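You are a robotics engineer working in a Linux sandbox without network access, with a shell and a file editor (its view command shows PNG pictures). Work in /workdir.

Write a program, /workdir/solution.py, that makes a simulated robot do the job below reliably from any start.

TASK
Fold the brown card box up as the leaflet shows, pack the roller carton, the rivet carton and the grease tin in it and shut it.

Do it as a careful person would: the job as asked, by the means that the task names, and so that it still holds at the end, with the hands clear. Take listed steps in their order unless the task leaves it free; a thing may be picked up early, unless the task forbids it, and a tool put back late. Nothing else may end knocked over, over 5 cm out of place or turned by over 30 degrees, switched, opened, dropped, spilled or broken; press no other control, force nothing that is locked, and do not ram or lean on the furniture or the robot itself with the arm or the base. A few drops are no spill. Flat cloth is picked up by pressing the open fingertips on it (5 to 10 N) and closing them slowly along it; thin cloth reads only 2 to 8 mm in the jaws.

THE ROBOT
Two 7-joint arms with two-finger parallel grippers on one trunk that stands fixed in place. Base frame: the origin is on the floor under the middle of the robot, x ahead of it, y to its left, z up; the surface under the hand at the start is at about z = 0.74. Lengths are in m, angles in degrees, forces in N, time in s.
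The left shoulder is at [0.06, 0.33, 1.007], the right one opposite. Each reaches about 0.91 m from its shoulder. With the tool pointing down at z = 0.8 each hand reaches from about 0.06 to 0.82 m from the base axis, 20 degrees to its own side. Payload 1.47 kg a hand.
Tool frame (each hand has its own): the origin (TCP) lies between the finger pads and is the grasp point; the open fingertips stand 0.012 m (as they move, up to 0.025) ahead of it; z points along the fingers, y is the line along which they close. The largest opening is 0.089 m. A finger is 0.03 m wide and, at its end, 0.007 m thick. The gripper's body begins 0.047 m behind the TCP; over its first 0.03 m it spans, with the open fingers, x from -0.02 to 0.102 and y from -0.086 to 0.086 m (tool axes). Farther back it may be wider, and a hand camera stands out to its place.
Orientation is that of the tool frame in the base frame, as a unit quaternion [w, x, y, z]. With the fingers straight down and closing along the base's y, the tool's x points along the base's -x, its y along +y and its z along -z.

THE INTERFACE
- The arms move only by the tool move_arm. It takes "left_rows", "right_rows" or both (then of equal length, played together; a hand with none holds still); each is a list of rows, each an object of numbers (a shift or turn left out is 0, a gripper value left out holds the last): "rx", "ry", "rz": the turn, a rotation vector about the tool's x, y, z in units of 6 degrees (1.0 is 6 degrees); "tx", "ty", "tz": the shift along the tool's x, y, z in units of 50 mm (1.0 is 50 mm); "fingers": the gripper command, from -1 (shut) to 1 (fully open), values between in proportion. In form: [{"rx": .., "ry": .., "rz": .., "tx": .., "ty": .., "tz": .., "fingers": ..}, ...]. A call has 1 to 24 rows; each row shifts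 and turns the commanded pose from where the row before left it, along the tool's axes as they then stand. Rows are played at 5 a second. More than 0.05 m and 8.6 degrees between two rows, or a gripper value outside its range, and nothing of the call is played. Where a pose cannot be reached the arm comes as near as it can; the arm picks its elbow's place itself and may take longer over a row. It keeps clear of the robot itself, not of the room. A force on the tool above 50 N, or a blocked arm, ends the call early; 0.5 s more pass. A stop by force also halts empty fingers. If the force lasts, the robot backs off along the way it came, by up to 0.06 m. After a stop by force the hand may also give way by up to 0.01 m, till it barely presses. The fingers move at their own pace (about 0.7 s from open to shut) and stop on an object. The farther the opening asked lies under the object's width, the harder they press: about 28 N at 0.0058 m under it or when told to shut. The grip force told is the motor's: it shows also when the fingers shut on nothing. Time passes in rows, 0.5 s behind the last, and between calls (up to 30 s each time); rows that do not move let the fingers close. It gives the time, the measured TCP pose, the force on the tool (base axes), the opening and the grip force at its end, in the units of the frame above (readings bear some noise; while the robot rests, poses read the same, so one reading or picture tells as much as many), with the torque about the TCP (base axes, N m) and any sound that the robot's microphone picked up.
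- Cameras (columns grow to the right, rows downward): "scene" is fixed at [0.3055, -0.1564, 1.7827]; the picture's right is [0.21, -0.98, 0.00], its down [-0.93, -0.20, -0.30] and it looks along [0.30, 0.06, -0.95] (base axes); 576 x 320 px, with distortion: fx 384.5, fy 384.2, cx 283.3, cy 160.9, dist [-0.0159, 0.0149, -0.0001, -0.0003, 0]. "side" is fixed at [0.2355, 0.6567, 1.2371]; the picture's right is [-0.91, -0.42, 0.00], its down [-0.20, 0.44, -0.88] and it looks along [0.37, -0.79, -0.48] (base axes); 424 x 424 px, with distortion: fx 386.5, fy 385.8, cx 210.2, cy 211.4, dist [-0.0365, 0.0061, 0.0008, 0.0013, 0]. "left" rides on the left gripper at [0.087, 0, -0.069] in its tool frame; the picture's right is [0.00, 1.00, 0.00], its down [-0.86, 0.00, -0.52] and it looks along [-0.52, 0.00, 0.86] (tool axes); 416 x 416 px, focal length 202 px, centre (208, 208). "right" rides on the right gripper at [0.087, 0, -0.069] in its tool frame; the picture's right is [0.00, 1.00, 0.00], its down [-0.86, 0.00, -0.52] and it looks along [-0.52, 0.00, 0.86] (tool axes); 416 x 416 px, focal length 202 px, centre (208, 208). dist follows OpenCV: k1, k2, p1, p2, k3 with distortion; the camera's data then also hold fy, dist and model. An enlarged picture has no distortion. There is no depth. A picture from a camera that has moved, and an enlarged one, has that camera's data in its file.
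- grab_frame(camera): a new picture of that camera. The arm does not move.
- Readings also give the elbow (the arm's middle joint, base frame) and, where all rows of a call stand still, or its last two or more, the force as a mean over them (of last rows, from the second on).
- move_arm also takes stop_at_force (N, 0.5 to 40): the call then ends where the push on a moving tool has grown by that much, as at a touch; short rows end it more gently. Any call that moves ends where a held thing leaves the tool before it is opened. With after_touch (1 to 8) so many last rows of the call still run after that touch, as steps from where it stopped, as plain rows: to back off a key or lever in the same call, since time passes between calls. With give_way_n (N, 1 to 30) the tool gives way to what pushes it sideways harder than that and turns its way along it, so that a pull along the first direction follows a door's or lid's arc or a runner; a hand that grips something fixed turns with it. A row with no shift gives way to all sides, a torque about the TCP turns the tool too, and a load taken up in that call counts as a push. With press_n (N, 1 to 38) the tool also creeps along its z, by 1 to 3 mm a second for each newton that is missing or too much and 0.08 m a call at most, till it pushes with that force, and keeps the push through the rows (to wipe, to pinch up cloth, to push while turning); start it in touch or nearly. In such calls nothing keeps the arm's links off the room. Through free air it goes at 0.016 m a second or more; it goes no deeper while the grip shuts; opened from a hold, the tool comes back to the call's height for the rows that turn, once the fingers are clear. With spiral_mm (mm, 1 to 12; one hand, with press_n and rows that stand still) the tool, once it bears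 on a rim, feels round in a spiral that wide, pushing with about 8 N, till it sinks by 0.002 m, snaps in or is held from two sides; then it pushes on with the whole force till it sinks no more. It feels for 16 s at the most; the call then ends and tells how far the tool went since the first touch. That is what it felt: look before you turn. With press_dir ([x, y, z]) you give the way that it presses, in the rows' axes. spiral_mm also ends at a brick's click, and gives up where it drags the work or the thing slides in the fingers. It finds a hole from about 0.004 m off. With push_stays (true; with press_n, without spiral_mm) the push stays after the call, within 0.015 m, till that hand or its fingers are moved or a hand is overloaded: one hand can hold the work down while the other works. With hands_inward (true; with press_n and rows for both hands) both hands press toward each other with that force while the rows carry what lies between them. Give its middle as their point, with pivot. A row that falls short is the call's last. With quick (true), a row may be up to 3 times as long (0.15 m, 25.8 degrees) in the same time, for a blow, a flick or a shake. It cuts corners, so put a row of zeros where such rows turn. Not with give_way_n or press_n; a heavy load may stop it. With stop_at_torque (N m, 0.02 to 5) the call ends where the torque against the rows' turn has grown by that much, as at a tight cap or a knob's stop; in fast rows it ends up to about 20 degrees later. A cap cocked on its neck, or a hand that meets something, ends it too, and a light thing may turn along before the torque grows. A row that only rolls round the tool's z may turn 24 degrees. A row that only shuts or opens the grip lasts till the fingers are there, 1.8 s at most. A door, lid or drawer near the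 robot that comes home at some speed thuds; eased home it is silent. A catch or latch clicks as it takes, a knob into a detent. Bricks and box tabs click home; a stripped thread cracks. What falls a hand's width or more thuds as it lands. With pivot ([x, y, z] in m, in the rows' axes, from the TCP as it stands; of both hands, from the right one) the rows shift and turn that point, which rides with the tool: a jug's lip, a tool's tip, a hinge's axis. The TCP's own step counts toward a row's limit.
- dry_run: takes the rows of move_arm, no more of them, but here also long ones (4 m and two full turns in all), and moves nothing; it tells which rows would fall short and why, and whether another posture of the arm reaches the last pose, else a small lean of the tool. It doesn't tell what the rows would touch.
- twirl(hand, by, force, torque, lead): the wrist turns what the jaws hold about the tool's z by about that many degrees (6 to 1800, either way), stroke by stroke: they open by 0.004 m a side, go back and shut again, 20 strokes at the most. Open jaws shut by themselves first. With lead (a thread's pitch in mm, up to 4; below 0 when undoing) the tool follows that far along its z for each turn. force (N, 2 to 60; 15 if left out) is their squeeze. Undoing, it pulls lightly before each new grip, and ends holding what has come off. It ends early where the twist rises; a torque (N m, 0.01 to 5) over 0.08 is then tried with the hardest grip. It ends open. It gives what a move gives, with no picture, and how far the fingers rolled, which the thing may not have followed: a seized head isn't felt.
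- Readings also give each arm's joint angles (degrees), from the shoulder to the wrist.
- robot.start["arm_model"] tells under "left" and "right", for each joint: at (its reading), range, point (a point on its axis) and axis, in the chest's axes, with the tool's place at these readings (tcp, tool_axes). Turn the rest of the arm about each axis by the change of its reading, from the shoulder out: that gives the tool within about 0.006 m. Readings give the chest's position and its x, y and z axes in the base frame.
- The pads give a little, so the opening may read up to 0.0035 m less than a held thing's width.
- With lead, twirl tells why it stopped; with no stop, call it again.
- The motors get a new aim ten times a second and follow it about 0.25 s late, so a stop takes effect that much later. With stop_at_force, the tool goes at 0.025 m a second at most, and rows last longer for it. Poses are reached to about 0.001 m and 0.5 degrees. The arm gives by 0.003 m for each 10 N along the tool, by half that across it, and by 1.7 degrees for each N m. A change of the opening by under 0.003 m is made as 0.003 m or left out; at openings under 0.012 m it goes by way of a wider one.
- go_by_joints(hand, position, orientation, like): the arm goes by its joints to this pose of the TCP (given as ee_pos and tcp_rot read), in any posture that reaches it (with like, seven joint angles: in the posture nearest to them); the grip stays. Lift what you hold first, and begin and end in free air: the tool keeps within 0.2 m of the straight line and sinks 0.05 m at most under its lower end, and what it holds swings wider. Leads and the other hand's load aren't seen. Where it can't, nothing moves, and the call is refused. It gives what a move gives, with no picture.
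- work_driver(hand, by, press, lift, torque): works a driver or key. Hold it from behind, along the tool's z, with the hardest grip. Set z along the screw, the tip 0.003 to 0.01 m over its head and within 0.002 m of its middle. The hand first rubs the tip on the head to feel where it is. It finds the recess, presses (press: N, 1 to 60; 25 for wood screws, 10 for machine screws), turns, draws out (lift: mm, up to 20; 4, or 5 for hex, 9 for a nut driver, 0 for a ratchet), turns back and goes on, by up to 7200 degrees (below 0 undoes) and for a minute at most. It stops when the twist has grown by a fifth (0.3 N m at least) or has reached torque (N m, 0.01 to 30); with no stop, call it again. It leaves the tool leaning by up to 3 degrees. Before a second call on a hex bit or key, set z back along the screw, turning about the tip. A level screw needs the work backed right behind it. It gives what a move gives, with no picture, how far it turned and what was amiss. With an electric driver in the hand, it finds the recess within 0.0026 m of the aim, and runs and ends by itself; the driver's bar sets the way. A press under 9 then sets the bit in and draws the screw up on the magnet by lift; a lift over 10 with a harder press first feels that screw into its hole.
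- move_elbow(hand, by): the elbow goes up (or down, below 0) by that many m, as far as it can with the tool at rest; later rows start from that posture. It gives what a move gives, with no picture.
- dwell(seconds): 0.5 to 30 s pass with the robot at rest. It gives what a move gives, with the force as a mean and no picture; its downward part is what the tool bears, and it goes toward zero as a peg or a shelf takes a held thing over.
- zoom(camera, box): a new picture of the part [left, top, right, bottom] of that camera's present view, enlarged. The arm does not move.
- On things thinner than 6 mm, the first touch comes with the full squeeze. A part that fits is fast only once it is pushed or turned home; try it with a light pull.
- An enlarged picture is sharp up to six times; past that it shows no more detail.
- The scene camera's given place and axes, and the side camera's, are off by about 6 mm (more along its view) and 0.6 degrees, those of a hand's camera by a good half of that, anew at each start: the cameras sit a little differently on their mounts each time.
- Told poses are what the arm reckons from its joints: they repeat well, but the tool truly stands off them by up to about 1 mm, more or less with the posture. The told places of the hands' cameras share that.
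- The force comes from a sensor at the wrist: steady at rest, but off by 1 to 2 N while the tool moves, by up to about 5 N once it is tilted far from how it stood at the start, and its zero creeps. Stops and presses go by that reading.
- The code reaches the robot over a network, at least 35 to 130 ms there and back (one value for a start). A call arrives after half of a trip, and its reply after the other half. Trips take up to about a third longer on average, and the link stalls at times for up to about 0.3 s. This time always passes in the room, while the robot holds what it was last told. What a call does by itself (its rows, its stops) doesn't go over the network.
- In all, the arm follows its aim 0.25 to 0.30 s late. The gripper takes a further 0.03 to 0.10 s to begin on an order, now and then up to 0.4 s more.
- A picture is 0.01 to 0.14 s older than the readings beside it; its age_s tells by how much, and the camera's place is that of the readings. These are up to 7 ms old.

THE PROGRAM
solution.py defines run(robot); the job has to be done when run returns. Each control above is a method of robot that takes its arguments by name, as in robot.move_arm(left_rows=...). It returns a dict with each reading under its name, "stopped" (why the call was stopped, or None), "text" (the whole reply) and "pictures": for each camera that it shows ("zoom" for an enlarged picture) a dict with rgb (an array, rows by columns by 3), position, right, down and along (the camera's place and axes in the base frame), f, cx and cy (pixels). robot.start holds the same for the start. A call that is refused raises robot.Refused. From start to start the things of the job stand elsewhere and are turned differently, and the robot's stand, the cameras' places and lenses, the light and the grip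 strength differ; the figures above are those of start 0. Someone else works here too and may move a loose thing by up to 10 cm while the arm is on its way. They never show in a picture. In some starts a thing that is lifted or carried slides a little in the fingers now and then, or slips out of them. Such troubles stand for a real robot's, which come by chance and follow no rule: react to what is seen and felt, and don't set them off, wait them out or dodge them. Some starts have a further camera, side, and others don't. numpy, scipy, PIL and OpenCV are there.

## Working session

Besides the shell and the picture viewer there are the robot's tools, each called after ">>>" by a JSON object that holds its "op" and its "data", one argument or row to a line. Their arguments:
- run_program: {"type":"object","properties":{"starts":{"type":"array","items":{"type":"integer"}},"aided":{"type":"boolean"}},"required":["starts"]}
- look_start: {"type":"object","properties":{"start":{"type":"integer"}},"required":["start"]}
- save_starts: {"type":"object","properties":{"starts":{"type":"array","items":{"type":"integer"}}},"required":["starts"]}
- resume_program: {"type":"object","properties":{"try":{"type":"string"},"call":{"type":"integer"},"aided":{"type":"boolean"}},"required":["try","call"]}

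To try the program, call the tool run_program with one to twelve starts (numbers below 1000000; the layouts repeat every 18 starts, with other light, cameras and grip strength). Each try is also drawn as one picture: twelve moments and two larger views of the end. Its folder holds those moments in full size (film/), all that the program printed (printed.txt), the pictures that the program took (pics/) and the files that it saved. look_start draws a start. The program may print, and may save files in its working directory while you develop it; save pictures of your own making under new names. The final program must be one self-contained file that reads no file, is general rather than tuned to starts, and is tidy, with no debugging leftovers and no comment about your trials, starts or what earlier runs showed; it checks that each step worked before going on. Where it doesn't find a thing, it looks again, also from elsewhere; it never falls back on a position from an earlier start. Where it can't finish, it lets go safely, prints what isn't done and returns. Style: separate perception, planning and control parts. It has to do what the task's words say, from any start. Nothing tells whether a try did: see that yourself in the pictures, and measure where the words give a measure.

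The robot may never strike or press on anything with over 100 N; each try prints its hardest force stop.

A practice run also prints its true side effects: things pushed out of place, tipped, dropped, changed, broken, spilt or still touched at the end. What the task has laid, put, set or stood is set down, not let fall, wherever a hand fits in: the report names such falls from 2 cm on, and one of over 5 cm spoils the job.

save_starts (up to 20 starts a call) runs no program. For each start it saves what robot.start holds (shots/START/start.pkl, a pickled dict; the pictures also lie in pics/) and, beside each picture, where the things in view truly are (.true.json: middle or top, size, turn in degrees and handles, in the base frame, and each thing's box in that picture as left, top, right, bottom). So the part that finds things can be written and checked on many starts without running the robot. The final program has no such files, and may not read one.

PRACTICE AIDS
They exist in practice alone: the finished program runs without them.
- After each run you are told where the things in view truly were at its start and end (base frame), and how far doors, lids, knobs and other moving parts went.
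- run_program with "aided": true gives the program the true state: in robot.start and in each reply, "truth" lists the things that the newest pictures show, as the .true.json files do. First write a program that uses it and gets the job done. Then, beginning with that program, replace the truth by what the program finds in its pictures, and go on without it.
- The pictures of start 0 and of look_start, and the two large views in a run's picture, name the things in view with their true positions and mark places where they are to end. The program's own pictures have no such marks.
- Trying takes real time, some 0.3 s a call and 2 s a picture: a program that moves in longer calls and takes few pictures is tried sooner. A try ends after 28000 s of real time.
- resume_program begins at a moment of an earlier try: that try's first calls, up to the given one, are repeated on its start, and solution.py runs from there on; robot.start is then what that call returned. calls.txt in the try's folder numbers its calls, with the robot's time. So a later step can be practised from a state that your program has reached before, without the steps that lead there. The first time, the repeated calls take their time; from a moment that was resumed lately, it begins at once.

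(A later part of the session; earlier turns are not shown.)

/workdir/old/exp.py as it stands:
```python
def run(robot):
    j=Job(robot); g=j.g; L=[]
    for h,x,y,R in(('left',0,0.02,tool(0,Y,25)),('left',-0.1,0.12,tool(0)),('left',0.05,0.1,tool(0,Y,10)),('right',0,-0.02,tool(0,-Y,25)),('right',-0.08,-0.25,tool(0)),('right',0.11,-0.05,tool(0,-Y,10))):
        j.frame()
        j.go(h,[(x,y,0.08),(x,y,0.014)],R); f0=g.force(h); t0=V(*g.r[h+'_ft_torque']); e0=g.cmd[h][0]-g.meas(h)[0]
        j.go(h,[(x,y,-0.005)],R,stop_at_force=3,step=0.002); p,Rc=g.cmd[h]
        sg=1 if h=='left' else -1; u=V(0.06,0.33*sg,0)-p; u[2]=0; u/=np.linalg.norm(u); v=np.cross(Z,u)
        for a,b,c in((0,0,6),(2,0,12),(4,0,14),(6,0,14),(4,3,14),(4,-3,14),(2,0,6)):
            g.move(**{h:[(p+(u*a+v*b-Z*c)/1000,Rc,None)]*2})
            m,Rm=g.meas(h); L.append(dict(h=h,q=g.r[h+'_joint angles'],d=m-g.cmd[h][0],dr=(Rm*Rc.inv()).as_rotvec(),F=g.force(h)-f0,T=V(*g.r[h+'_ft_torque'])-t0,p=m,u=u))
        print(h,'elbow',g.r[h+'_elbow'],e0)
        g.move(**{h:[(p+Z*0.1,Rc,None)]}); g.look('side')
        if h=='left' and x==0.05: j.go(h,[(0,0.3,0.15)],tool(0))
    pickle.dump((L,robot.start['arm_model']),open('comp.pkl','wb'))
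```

```bash
cd /workdir && cat exp.py | head; python3 final.py; wc -l solution.py; ls src; cat final.py
```

```text
1696 lines; long: []
1696 solution.py
1_base.py
2_perception.py
3_planning.py
4_control.py
5_skills.py
6_job.py
# builds the final solution.py from src/ without dev lines
import glob,re
s=''.join(open(f).read() for f in sorted(glob.glob('src/[1-6]_*.py')))
s=s.replace("        if not dev_resume(worker, steps):  #dev\n            worker.survey()","        worker.survey()")
s=''.join(l for l in s.splitlines(True) if not l.rstrip().endswith('#dev'))
assert 'dev_' not in s
open('solution.py','w').write(s); compile(s,'s','exec')
print(len(s.splitlines()),'lines; long:',[i+1 for i,l in enumerate(s.splitlines()) if len(l)>120])
```

```bash
cd /workdir; ls runs | tail -5
```

```text
062_start228
062_start229
062_start230
062_start231
062_start232
```

```bash
cd /workdir; cp solution.py old/final063.py; cp -r src old/src063; sed -n 1,420p solution.py
```

```text
"""Folds a card box from its flat blank, packs three things in it and shuts it.

Lengths are in mm, angles in degrees, forces in N. World axes are those of the robot's base, with z = 0 on the table.
The box's own frame lies in the middle of its floor: Y points to the front wall, X to the far side.
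"""
import re
from contextlib import suppress
from itertools import product

import cv2
import numpy as np
from scipy import ndimage
from scipy.optimize import differential_evolution, least_squares
from scipy.spatial.transform import Rotation as Rot

# ---------------------------------------------------------------------------------------------------------------------
# Geometry
# ---------------------------------------------------------------------------------------------------------------------

TABLE_TOP = np.array([0, 0, 0.74])
X, Y, Z = np.eye(3)


class Trouble(Exception):
    """A step did not go as planned."""


def vec(*values):
    return np.array(values, float)


def unit(a):
    return a / np.linalg.norm(a, axis=-1, keepdims=True)


def sind(angle):
    return np.sin(np.radians(angle))


def cosd(angle):
    return np.cos(np.radians(angle))


def wrap(angle, period=360):
    return (angle + period / 2) % period - period / 2


def ramp(value, low, high):
    return np.clip((value - low) / (high - low), 0, 1)


def in_mm(position):
    return (np.array(position) - TABLE_TOP) * 1000


def yawed(angle):
    return Rot.from_euler('z', angle, degrees=True)


class Frame:
    """A place (or an array of places) and a heading, on the table or so far above it."""

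    def __init__(self, x, y, yaw=0.0, z=0.0):
        self.x, self.y, self.yaw, self.z = x, y, yaw, z
        self.origin = np.stack([x, y, 0.0 * x + z], -1)
        self.axes = np.array([[cosd(yaw), -sind(yaw), 0], [sind(yaw), cosd(yaw), 0], [0, 0, 1]])

    def world(self, points):
        return self.origin + np.asarray(points, float) @ self.axes.T

    def local(self, points):
        return (points - self.origin) @ self.axes

    def towards(self, other, share):
        return Frame(self.x + share * (other.x - self.x), self.y + share * (other.y - self.y),
                     self.yaw + share * wrap(other.yaw - self.yaw))

    def distance(self, other):
        return np.hypot(other.x - self.x, other.y - self.y)


class Prism:
    """A convex outline with a height."""

    def __init__(self, outline, height):
        self.corners = np.array([(x, y, height / 2) for x, y in outline], float)
        self.sides = np.roll(self.corners, -1, 0) - self.corners
        normals = unit(np.cross(self.sides, Z))
        normals *= np.sign(np.sum(normals * (self.corners - self.corners.mean(0)), 1))[:, None]
        self.normals = np.vstack([normals, Z, -Z])
        self.limits = np.r_[np.sum(normals * self.corners, 1), height, 0]
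        self.vertices = np.vstack([self.corners * (1, 1, 0), self.corners * (1, 1, 2)])

    def ranges(self, axes, origin, eye, rays):
        """How far along each ray from the eye the prism is met, when it is placed so. Infinite for a miss."""
        normals = self.normals @ axes.T
        rates = normals @ rays.T + 1e-12
        ranges = (self.limits - normals @ (eye - origin))[:, None] / rates
        entry = np.where(rates < 0, ranges, 0).max(0)
        return np.where(entry < np.where(rates > 0, ranges, np.inf).min(0), entry, np.inf)


class Panel(Prism):
    """A piece of card, drawn in the flat blank, that folds up about a crease of its parent."""

    HALF = 1.5

    def __init__(self, parent, hinge, out, outline):
        super().__init__(outline, 2 * self.HALF)
        self.parent, self.hinge, self.out = parent, vec(*hinge, self.HALF), out
        marks = [(corner + side * share + face * self.HALF * Z, unit(side))
                 for corner, side in zip(self.corners, self.sides) for face in (1, -1)
                 for count in [int(np.linalg.norm(side) // 7)] for share in (np.arange(count) + 0.5) / max(count, 1)]
        self.marks, self.tangents = map(np.array, zip(*marks))


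def draw_blank():
    def both(half):
        return half + [(-x, y) for x, y in half[::-1]]

    panels = {
        'floor': Panel(None, (0, 0), Y, both([(86.6, -91.7), (86.6, 91.7)])),
        'front wall': Panel('floor', (0, 91.7), Y, both([(87.5, 91.7), (87.5, 144.6)])),
        'wall top': Panel('front wall', (0, 144.6), Y, both([(85, 144.6), (85, 151.2)])),
        'inner wall': Panel('wall top', (0, 151.2), Y, both([(83.7, 151.2), (80.8, 202.2)])),
        'back wall': Panel('floor', (0, -91.7), -Y, both([(85, -91.7), (85, -144.6)])),
        'lid': Panel('back wall', (0, -144.6), -Y, both([(82, -144.6), (82, -317.5)])),
        'flap': Panel('lid', (0, -317.5), -Y, both([(77.5, -317.5), (65.5, -363)])),
    }
    ear = [(88.5, 88.3), (137.6, 88.3), (137.6, 128), (127.5, 148), (88.5, 148)]
    wing = [(82, -151), (97, -157.5), (109.5, -169.5), (119.5, -185), (127, -203), (127, -294), (82, -312.5)]
    tab = [(28, 202.2), (65, 202.2), (65, 205), (28, 205)]
    for side, sx in (('far', 1), ('near', -1)):
        def placed(outline, sy=1):
            return [(sx * x, sy * y) for x, y in outline]

        wall = [(86.6, -88.3), (139.6, -88.3), (139.6, 88.3), (86.6, 88.3)]
        panels[f'{side} side'] = Panel('floor', (sx * 86.6, 0), sx * X, placed(wall))
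        panels[f'{side} front ear'] = Panel(f'{side} side', (0, 88.3), Y, placed(ear))
        panels[f'{side} back ear'] = Panel(f'{side} side', (0, -88.3), -Y, placed(ear, -1))
        panels[f'{side} wing'] = Panel('lid', (sx * 82, 0), sx * X, placed(wing))
        panels[f'{side} tab'] = Panel('inner wall', (0, 202.2), Y, placed(tab))
    return panels


PANELS = draw_blank()


class Box(Frame):
    """Where the box lies and how far each panel is folded."""

    def __init__(self, x, y, yaw, folds=None):
        super().__init__(x, y, yaw)
        self.folds = {name: 0.0 for name in PANELS} | (folds or {})
        self.placed = {None: (self.axes, self.origin)}
        for name, panel in PANELS.items():
            axes, origin = self.placed[panel.parent]
            turn = cv2.Rodrigues(vec(panel.out[1], -panel.out[0], 0) * np.radians(self.folds[name]))[0]
            self.placed[name] = axes @ turn, origin + axes @ (panel.hinge - turn @ panel.hinge)

    def values(self):
        return {'x': self.x, 'y': self.y, 'yaw': self.yaw} | self.folds

    def having(self, changes):
        values = self.values() | changes
        return Box(values.pop('x'), values.pop('y'), values.pop('yaw'), values)

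    def moved_to(self, frame):
        return Box(frame.x, frame.y, frame.yaw, self.folds)

    def corners(self, name):
        """The corners of a panel, in the box's frame."""
        axes, origin = self.placed[name]
        return self.local(PANELS[name].corners @ axes.T + origin)

    def marks(self, ahead=0.0):
        """Points along all edges of all panels."""
        return np.vstack([(panel.marks + ahead * panel.tangents) @ self.placed[name][0].T + self.placed[name][1]
                          for name, panel in PANELS.items()])

    def ranges(self, eye, rays):
        return np.min([panel.ranges(*self.placed[name], eye, rays) for name, panel in PANELS.items()], 0)

    def covers(self, eye, rays):
        """Which rays from the eye meet card."""
        return np.isfinite(self.ranges(eye, rays))


class Item(Prism):
    """A thing to pack: its size, its place in the box, and the looks of its top.

    Each look gives the size and colour of a patch, the colour round it, and the least match that counts.
    """

    def __init__(self, size, berth, *looks):
        self.length, self.width, self.height = size
        self.berth, self.looks, self.round = vec(*berth), looks, self.length == self.width
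        rim = np.array([(cosd(angle), sind(angle), 0) for angle in range(0, 360, 15)])
        self.rim = (rim if self.round else rim / abs(rim).max(1, keepdims=True)) * size / 2
        super().__init__((self.rim[::2] if self.round else self.rim[3::6])[:, :2], self.height)

    def within(self, x, y, length, width):
        return np.hypot(x, y) < length / 2 if self.round else (abs(x) < length / 2) & (abs(y) < width / 2)


ITEMS = {
    'roller carton': Item((80, 50, 20), (-25, -40, 0), ((71, 41), 'white', 'blue', 0.55)),
    'rivet carton': Item((60, 40, 17), (-33, 32, 0), ((52, 32), 'white', 'red', 0.45)),
    'grease tin': Item((50, 50, 17), (41, 18, 0), ((45, 45), 'yellow', 'not yellow', 0.42),
                       ((50, 50), 'warm', 'blue', 0.46)),
}


# ---------------------------------------------------------------------------------------------------------------------
# Perception
# ---------------------------------------------------------------------------------------------------------------------

class View:
    """One picture of a hand camera, sorted into colours.

    The mount holds the camera's shift and turn off its told pose, and the arm's own error along x and y.
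    """

    TABLE_COLOUR = vec(118, 143, 164)
    FREE_ROWS = 340

    def __init__(self, hand, picture, mount):
        self.hand, self.mount = hand, mount
        self.focal, self.centre = picture['f'], vec(picture['cx'], picture['cy']) - 0.5
        self.told = in_mm(picture['position']), np.array([picture[axis] for axis in ('right', 'down', 'along')])
        rgb = cv2.GaussianBlur(np.float32(picture['rgb'][:self.FREE_ROWS]), (0, 0), 0.6) + 4
        glare = ramp(rgb.min(2), 215, 240)
        table = (rgb[..., 2] > 1.12 * rgb[..., 0]) & (rgb[..., 2] > 70)
        if table.sum() > 1500:
            rgb *= np.float32(self.TABLE_COLOUR / np.median(rgb[table], 0))
        red, green, blue = cv2.split(rgb)
        warmth, redness = np.log(red / blue), np.log(red / green)
        lit = cv2.erode(ramp(rgb.max(2), 42, 56), np.ones((3, 3), np.uint8))
        yellow = ramp(np.log(np.minimum(red, green) / blue), 0.7, 0.95)
        self.maps = {
            'lit': lit, 'contrast': red - blue, 'yellow': yellow * lit, 'not yellow': 1 - yellow,
            'card': ramp(warmth, 0.24, 0.38) * (1 - yellow) * ramp(redness, 0.6, 0.45) * lit,
            'blue': ramp(warmth, -0.06, -0.2) * ramp(green / blue, 1.05, 1.0) * lit * (1 - glare),
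            'red': ramp((red + blue) / green, 2.08, 2.25) * (red > blue) * lit,
            'warm': ramp(warmth, 0.1, 0.22) * ramp(redness, 0.6, 0.45) * lit,
            'white': np.maximum(ramp(abs(warmth - 0.04), 0.26, 0.14) * ramp(blue, 85, 125), glare),
        }
        thing = lit - self.maps['card'] - self.maps['blue'] * ramp(warmth, -0.7, -0.55)
        self.maps['thing'] = cv2.medianBlur(np.float32(thing.clip(0, 1)), 5)

    def camera(self, mount=None):
        place, axes = self.told
        mount = self.mount if mount is None else mount
        return place + mount[:3] @ axes + vec(*mount[6:], 0), cv2.Rodrigues(np.radians(mount[3:6]))[0] @ axes

    def project(self, points, mount=None):
        place, axes = self.camera(mount)
        seen = (points - place) @ axes.T
        return self.centre + self.focal * seen[..., :2] / np.maximum(seen[..., 2:], 1)

    def sample(self, name, pixels):
        u, v = np.float32(np.atleast_2d(*np.moveaxis(np.clip(pixels, -9, 999), -1, 0)))
        return cv2.remap(self.maps[name], u, v, cv2.INTER_LINEAR).reshape(pixels.shape[:-1])

    def rays(self, pixels):
        """The camera's place, and the lines of sight from there through the pixels."""
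        place, axes = self.camera()
        return place, np.c_[(pixels - self.centre) / self.focal, np.ones(len(pixels))] @ axes

    def covered(self, box, pixels):
        return box.covers(*self.rays(pixels))

    def outline(self, box):
        """The marks that lie on the box's silhouette: their numbers, pixels and outward normals."""
        pixels = self.project(box.marks())
        along = self.project(box.marks(1.0)) - pixels
        marks = np.flatnonzero((self.sample('lit', pixels) > 0.5) & (np.linalg.norm(along, axis=1) > 0.1))
        normals = unit(along[marks]) @ [[0, 1], [-1, 0]]
        marks, normals = np.r_[marks, marks], np.r_[normals, -normals]
        for step, covered in ((0.35, False), (4, False), (-2, True)):
            keep = self.covered(box, pixels[marks] + step * normals) == covered
            marks, normals = marks[keep], normals[keep]
        return marks, pixels[marks], normals

    def edges(self, box, reach):
        """Where the picture shows the card's edge, within so many pixels of each mark on the silhouette."""
        marks, pixels, normals = self.outline(box)
        if not len(marks):
            return marks, pixels, normals
        steps = np.arange(-reach - 3, reach + 3.1, 0.5)
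        lines = pixels[:, None] + steps[:, None] * normals[:, None]
        card, lit = self.sample('card', lines), self.sample('lit', lines)
        fall = -ndimage.gaussian_filter1d(self.sample('contrast', lines), 1.6, order=1)[:, 5:-5]
        fitting = (card[:, :-10] > 0.5) & (card[:, 10:] < 0.5) & (lit[:, 10:] > 0.5)
        fitting[:, 1:-1] &= (fall[:, 1:-1] >= fall[:, :-2]) & (fall[:, 1:-1] > fall[:, 2:]) & (fall[:, 1:-1] > 2)
        best = 1 + np.argmax((fitting * fall / (1 + (steps[5:-5] / reach) ** 2))[:, 1:-1], 1)
        rows = np.flatnonzero(fitting[np.arange(len(marks)), best])
        before, peak, after = (fall[rows, best[rows] + k] for k in (-1, 0, 1))
        offset = steps[5 + best[rows]] + 0.25 * (before - after) / (before - 2 * peak + after)
        return marks[rows], pixels[rows] + offset[:, None] * normals[rows], normals[rows]

    def verdict(self, box):
        """How many marks on the silhouette the picture confirms, and how many it refutes."""
        marks, pixels, normals = self.outline(box)
        if not len(marks):
            return vec(0, 0)
        nearness = 200 / np.linalg.norm(box.marks()[marks] - self.camera()[0], axis=1, keepdims=True).clip(50, 200)
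        inside, outside = pixels - 2.5 * nearness * normals, pixels + 3.5 * nearness * normals
        spills, lacks = self.sample('card', outside) > 0.5, self.sample('blue', inside) > 0.5
        return vec(np.sum((self.sample('card', inside) > 0.5) & ~spills), np.sum(spills | lacks))

    def overlap(self, box):
        """The more of the silhouette is filled with card, and the less with anything else, the higher."""
        rows, columns = np.mgrid[:self.FREE_ROWS:4, :self.maps['card'].shape[1]:4].reshape(2, -1)
        gain = (1.6 * self.maps['card'] - 0.4 * self.maps['blue'] - 0.6 * self.maps['lit'])[rows, columns]
        return gain[self.covered(box, np.c_[columns, rows])].sum()


def grid(centre, half_x, half_y, step):
    """Points of a level grid; rows run along x and columns along y."""
    i, j = np.mgrid[-int(half_x / step):int(half_x / step) + 1, -int(half_y / step):int(half_y / step) + 1]
    return centre + step * np.stack([i, j, 0 * i], -1)


def correlate(image, pattern):
    return cv2.filter2D(np.float32(image), -1, np.float32(pattern), borderType=cv2.BORDER_CONSTANT)


def search_box(views, box, reach, turn):
    """The rough pose of the box within reach and turn of the one given, by laying its silhouette over the table."""
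    step, size = 5.0, 440
    floor, patch = grid(box.origin, reach + size, reach + size, step), grid(vec(0, 0, 0), size, size, step)
    layers = []
    for view in views:
        pixels, eye = view.project(floor), view.camera()[0]
        shape = box.covers(eye, (patch + box.origin - eye).reshape(-1, 3)).reshape(patch.shape[:2])
        pattern = ndimage.binary_dilation(shape, iterations=6) * (2.0 * shape - 1)
        layers.append((view.sample('card', pixels) - view.sample('blue', pixels), pattern))
    middle = slice(int(size / step), -int(size / step))
    best = (-np.inf, box)
    for yaw in np.arange(-turn, turn + 1, 2.5):
        spin = cv2.getRotationMatrix2D((size / step, size / step), yaw, 1)
        score = sum(correlate(seen, cv2.warpAffine(pattern, spin, pattern.shape)) for seen, pattern in layers)
        score = score[middle, middle]
        if score.max() > best[0]:
            x, y, _ = floor[middle, middle][np.unravel_index(score.argmax(), score.shape)]
            best = score.max(), box.having({'x': x, 'y': y, 'yaw': box.yaw + yaw})
    return best[1]


def fit_box(views, box, spreads, calibrate=False):
    """Fits the values named in spreads (and the cameras' mountings) to the edges seen. Gives the box and its doubts."""
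    names, hands = list(spreads), sorted({view.hand for view in views}) if calibrate else []
    start = np.r_[[box.values()[name] for name in names], np.zeros(8 * len(hands))]
    spread = np.r_[list(spreads.values()), [4, 4, 4, 0.5, 0.5, 0.5, 1, 1] * len(hands)]

    def unpack(values):
        return box.having(dict(zip(names, values))), dict(zip(hands, values[len(names):].reshape(-1, 8)))

    def misses(values):
        trial, mounts = unpack(values)
        marks = trial.marks()
        return np.concatenate([np.sum((view.project(marks[numbers], mounts.get(view.hand)) - pixels) * normals, 1)
                               for view, (numbers, pixels, normals) in zip(views, edges)])

    values = start.copy()
    for reach in (12, 8, 4, 2.5, 2.5):
        edges = [view.edges(unpack(values)[0], reach) for view in views]
        miss = misses(values)
        slopes = np.array([misses(values + 0.05 * step) - miss for step in np.eye(len(values))]) / 0.05
        change = 0 * values
        for _ in range(5):
            weighted = slopes / (1 + ((miss + change @ slopes) / (0.25 * reach)) ** 2)
            doubt = np.linalg.inv(weighted @ slopes.T + np.diag(spread ** -2.0))
            change = doubt @ ((start - values) / spread ** 2 - weighted @ miss)
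        values += change
        for view in views:
            view.mount = unpack(values)[1].get(view.hand, view.mount)
    return unpack(values)[0], dict(zip(names, np.sqrt(np.diag(doubt))))


def shows(views, box):
    """Whether the pictures bear out this state of the box."""
    confirmed, refuted = sum(view.verdict(box) for view in views)
    return confirmed > 20 and refuted < 0.15 * confirmed


def refutes(view, box):
    confirmed, refuted = view.verdict(box)
    return refuted > 5 + 0.15 * confirmed


def track_box(views, guesses, creases=()):
    """The box as the pictures show it, starting from guesses. The creases named may be folded less than guessed."""
    def overlap(box):
        return sum(view.overlap(box) for view in views)

    def settled(guess):
        spreads = {name: 3 for name, angle in guess.folds.items() if angle} | {'x': 20, 'y': 20, 'yaw': 6}
        box = fit_box(views, guess, spreads)[0]
        for name in creases:
            angle, most = guess.folds[name], max(other.folds[name] for other in guesses) + 15
            trials = [box.having({name: other}) for other in np.arange(angle % 10 - 60, most, 10)]
            box = max(trials, key=lambda trial: overlap(trial) - 0.15 * abs(trial.folds[name] - angle))
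        return fit_box(views, box, spreads | {name: 10 for name in creases})[0]

    found = settled(max(guesses, key=overlap))
    if not shows(views, found):
        found = max([found] + [settled(search_box(views, guess, 140, 30)) for guess in guesses], key=overlap)
    return found


def match_item(view, item, look, centre, reach, step):
    """The best match for a look of the item within reach of the centre: how good it is (1 counts) and its frame."""
    size, colour, surround, least = look
    tops = grid(centre + item.height * Z, reach + 50, reach + 50, step)
    patch, rim = (view.sample(name, view.project(tops)) for name in (colour, surround))
    offsets = grid(vec(0, 0, 0), 50, 50, step)
    best = (0, None)
    for yaw in np.arange(0, 1 if item.round else 180, 2 * step):
```

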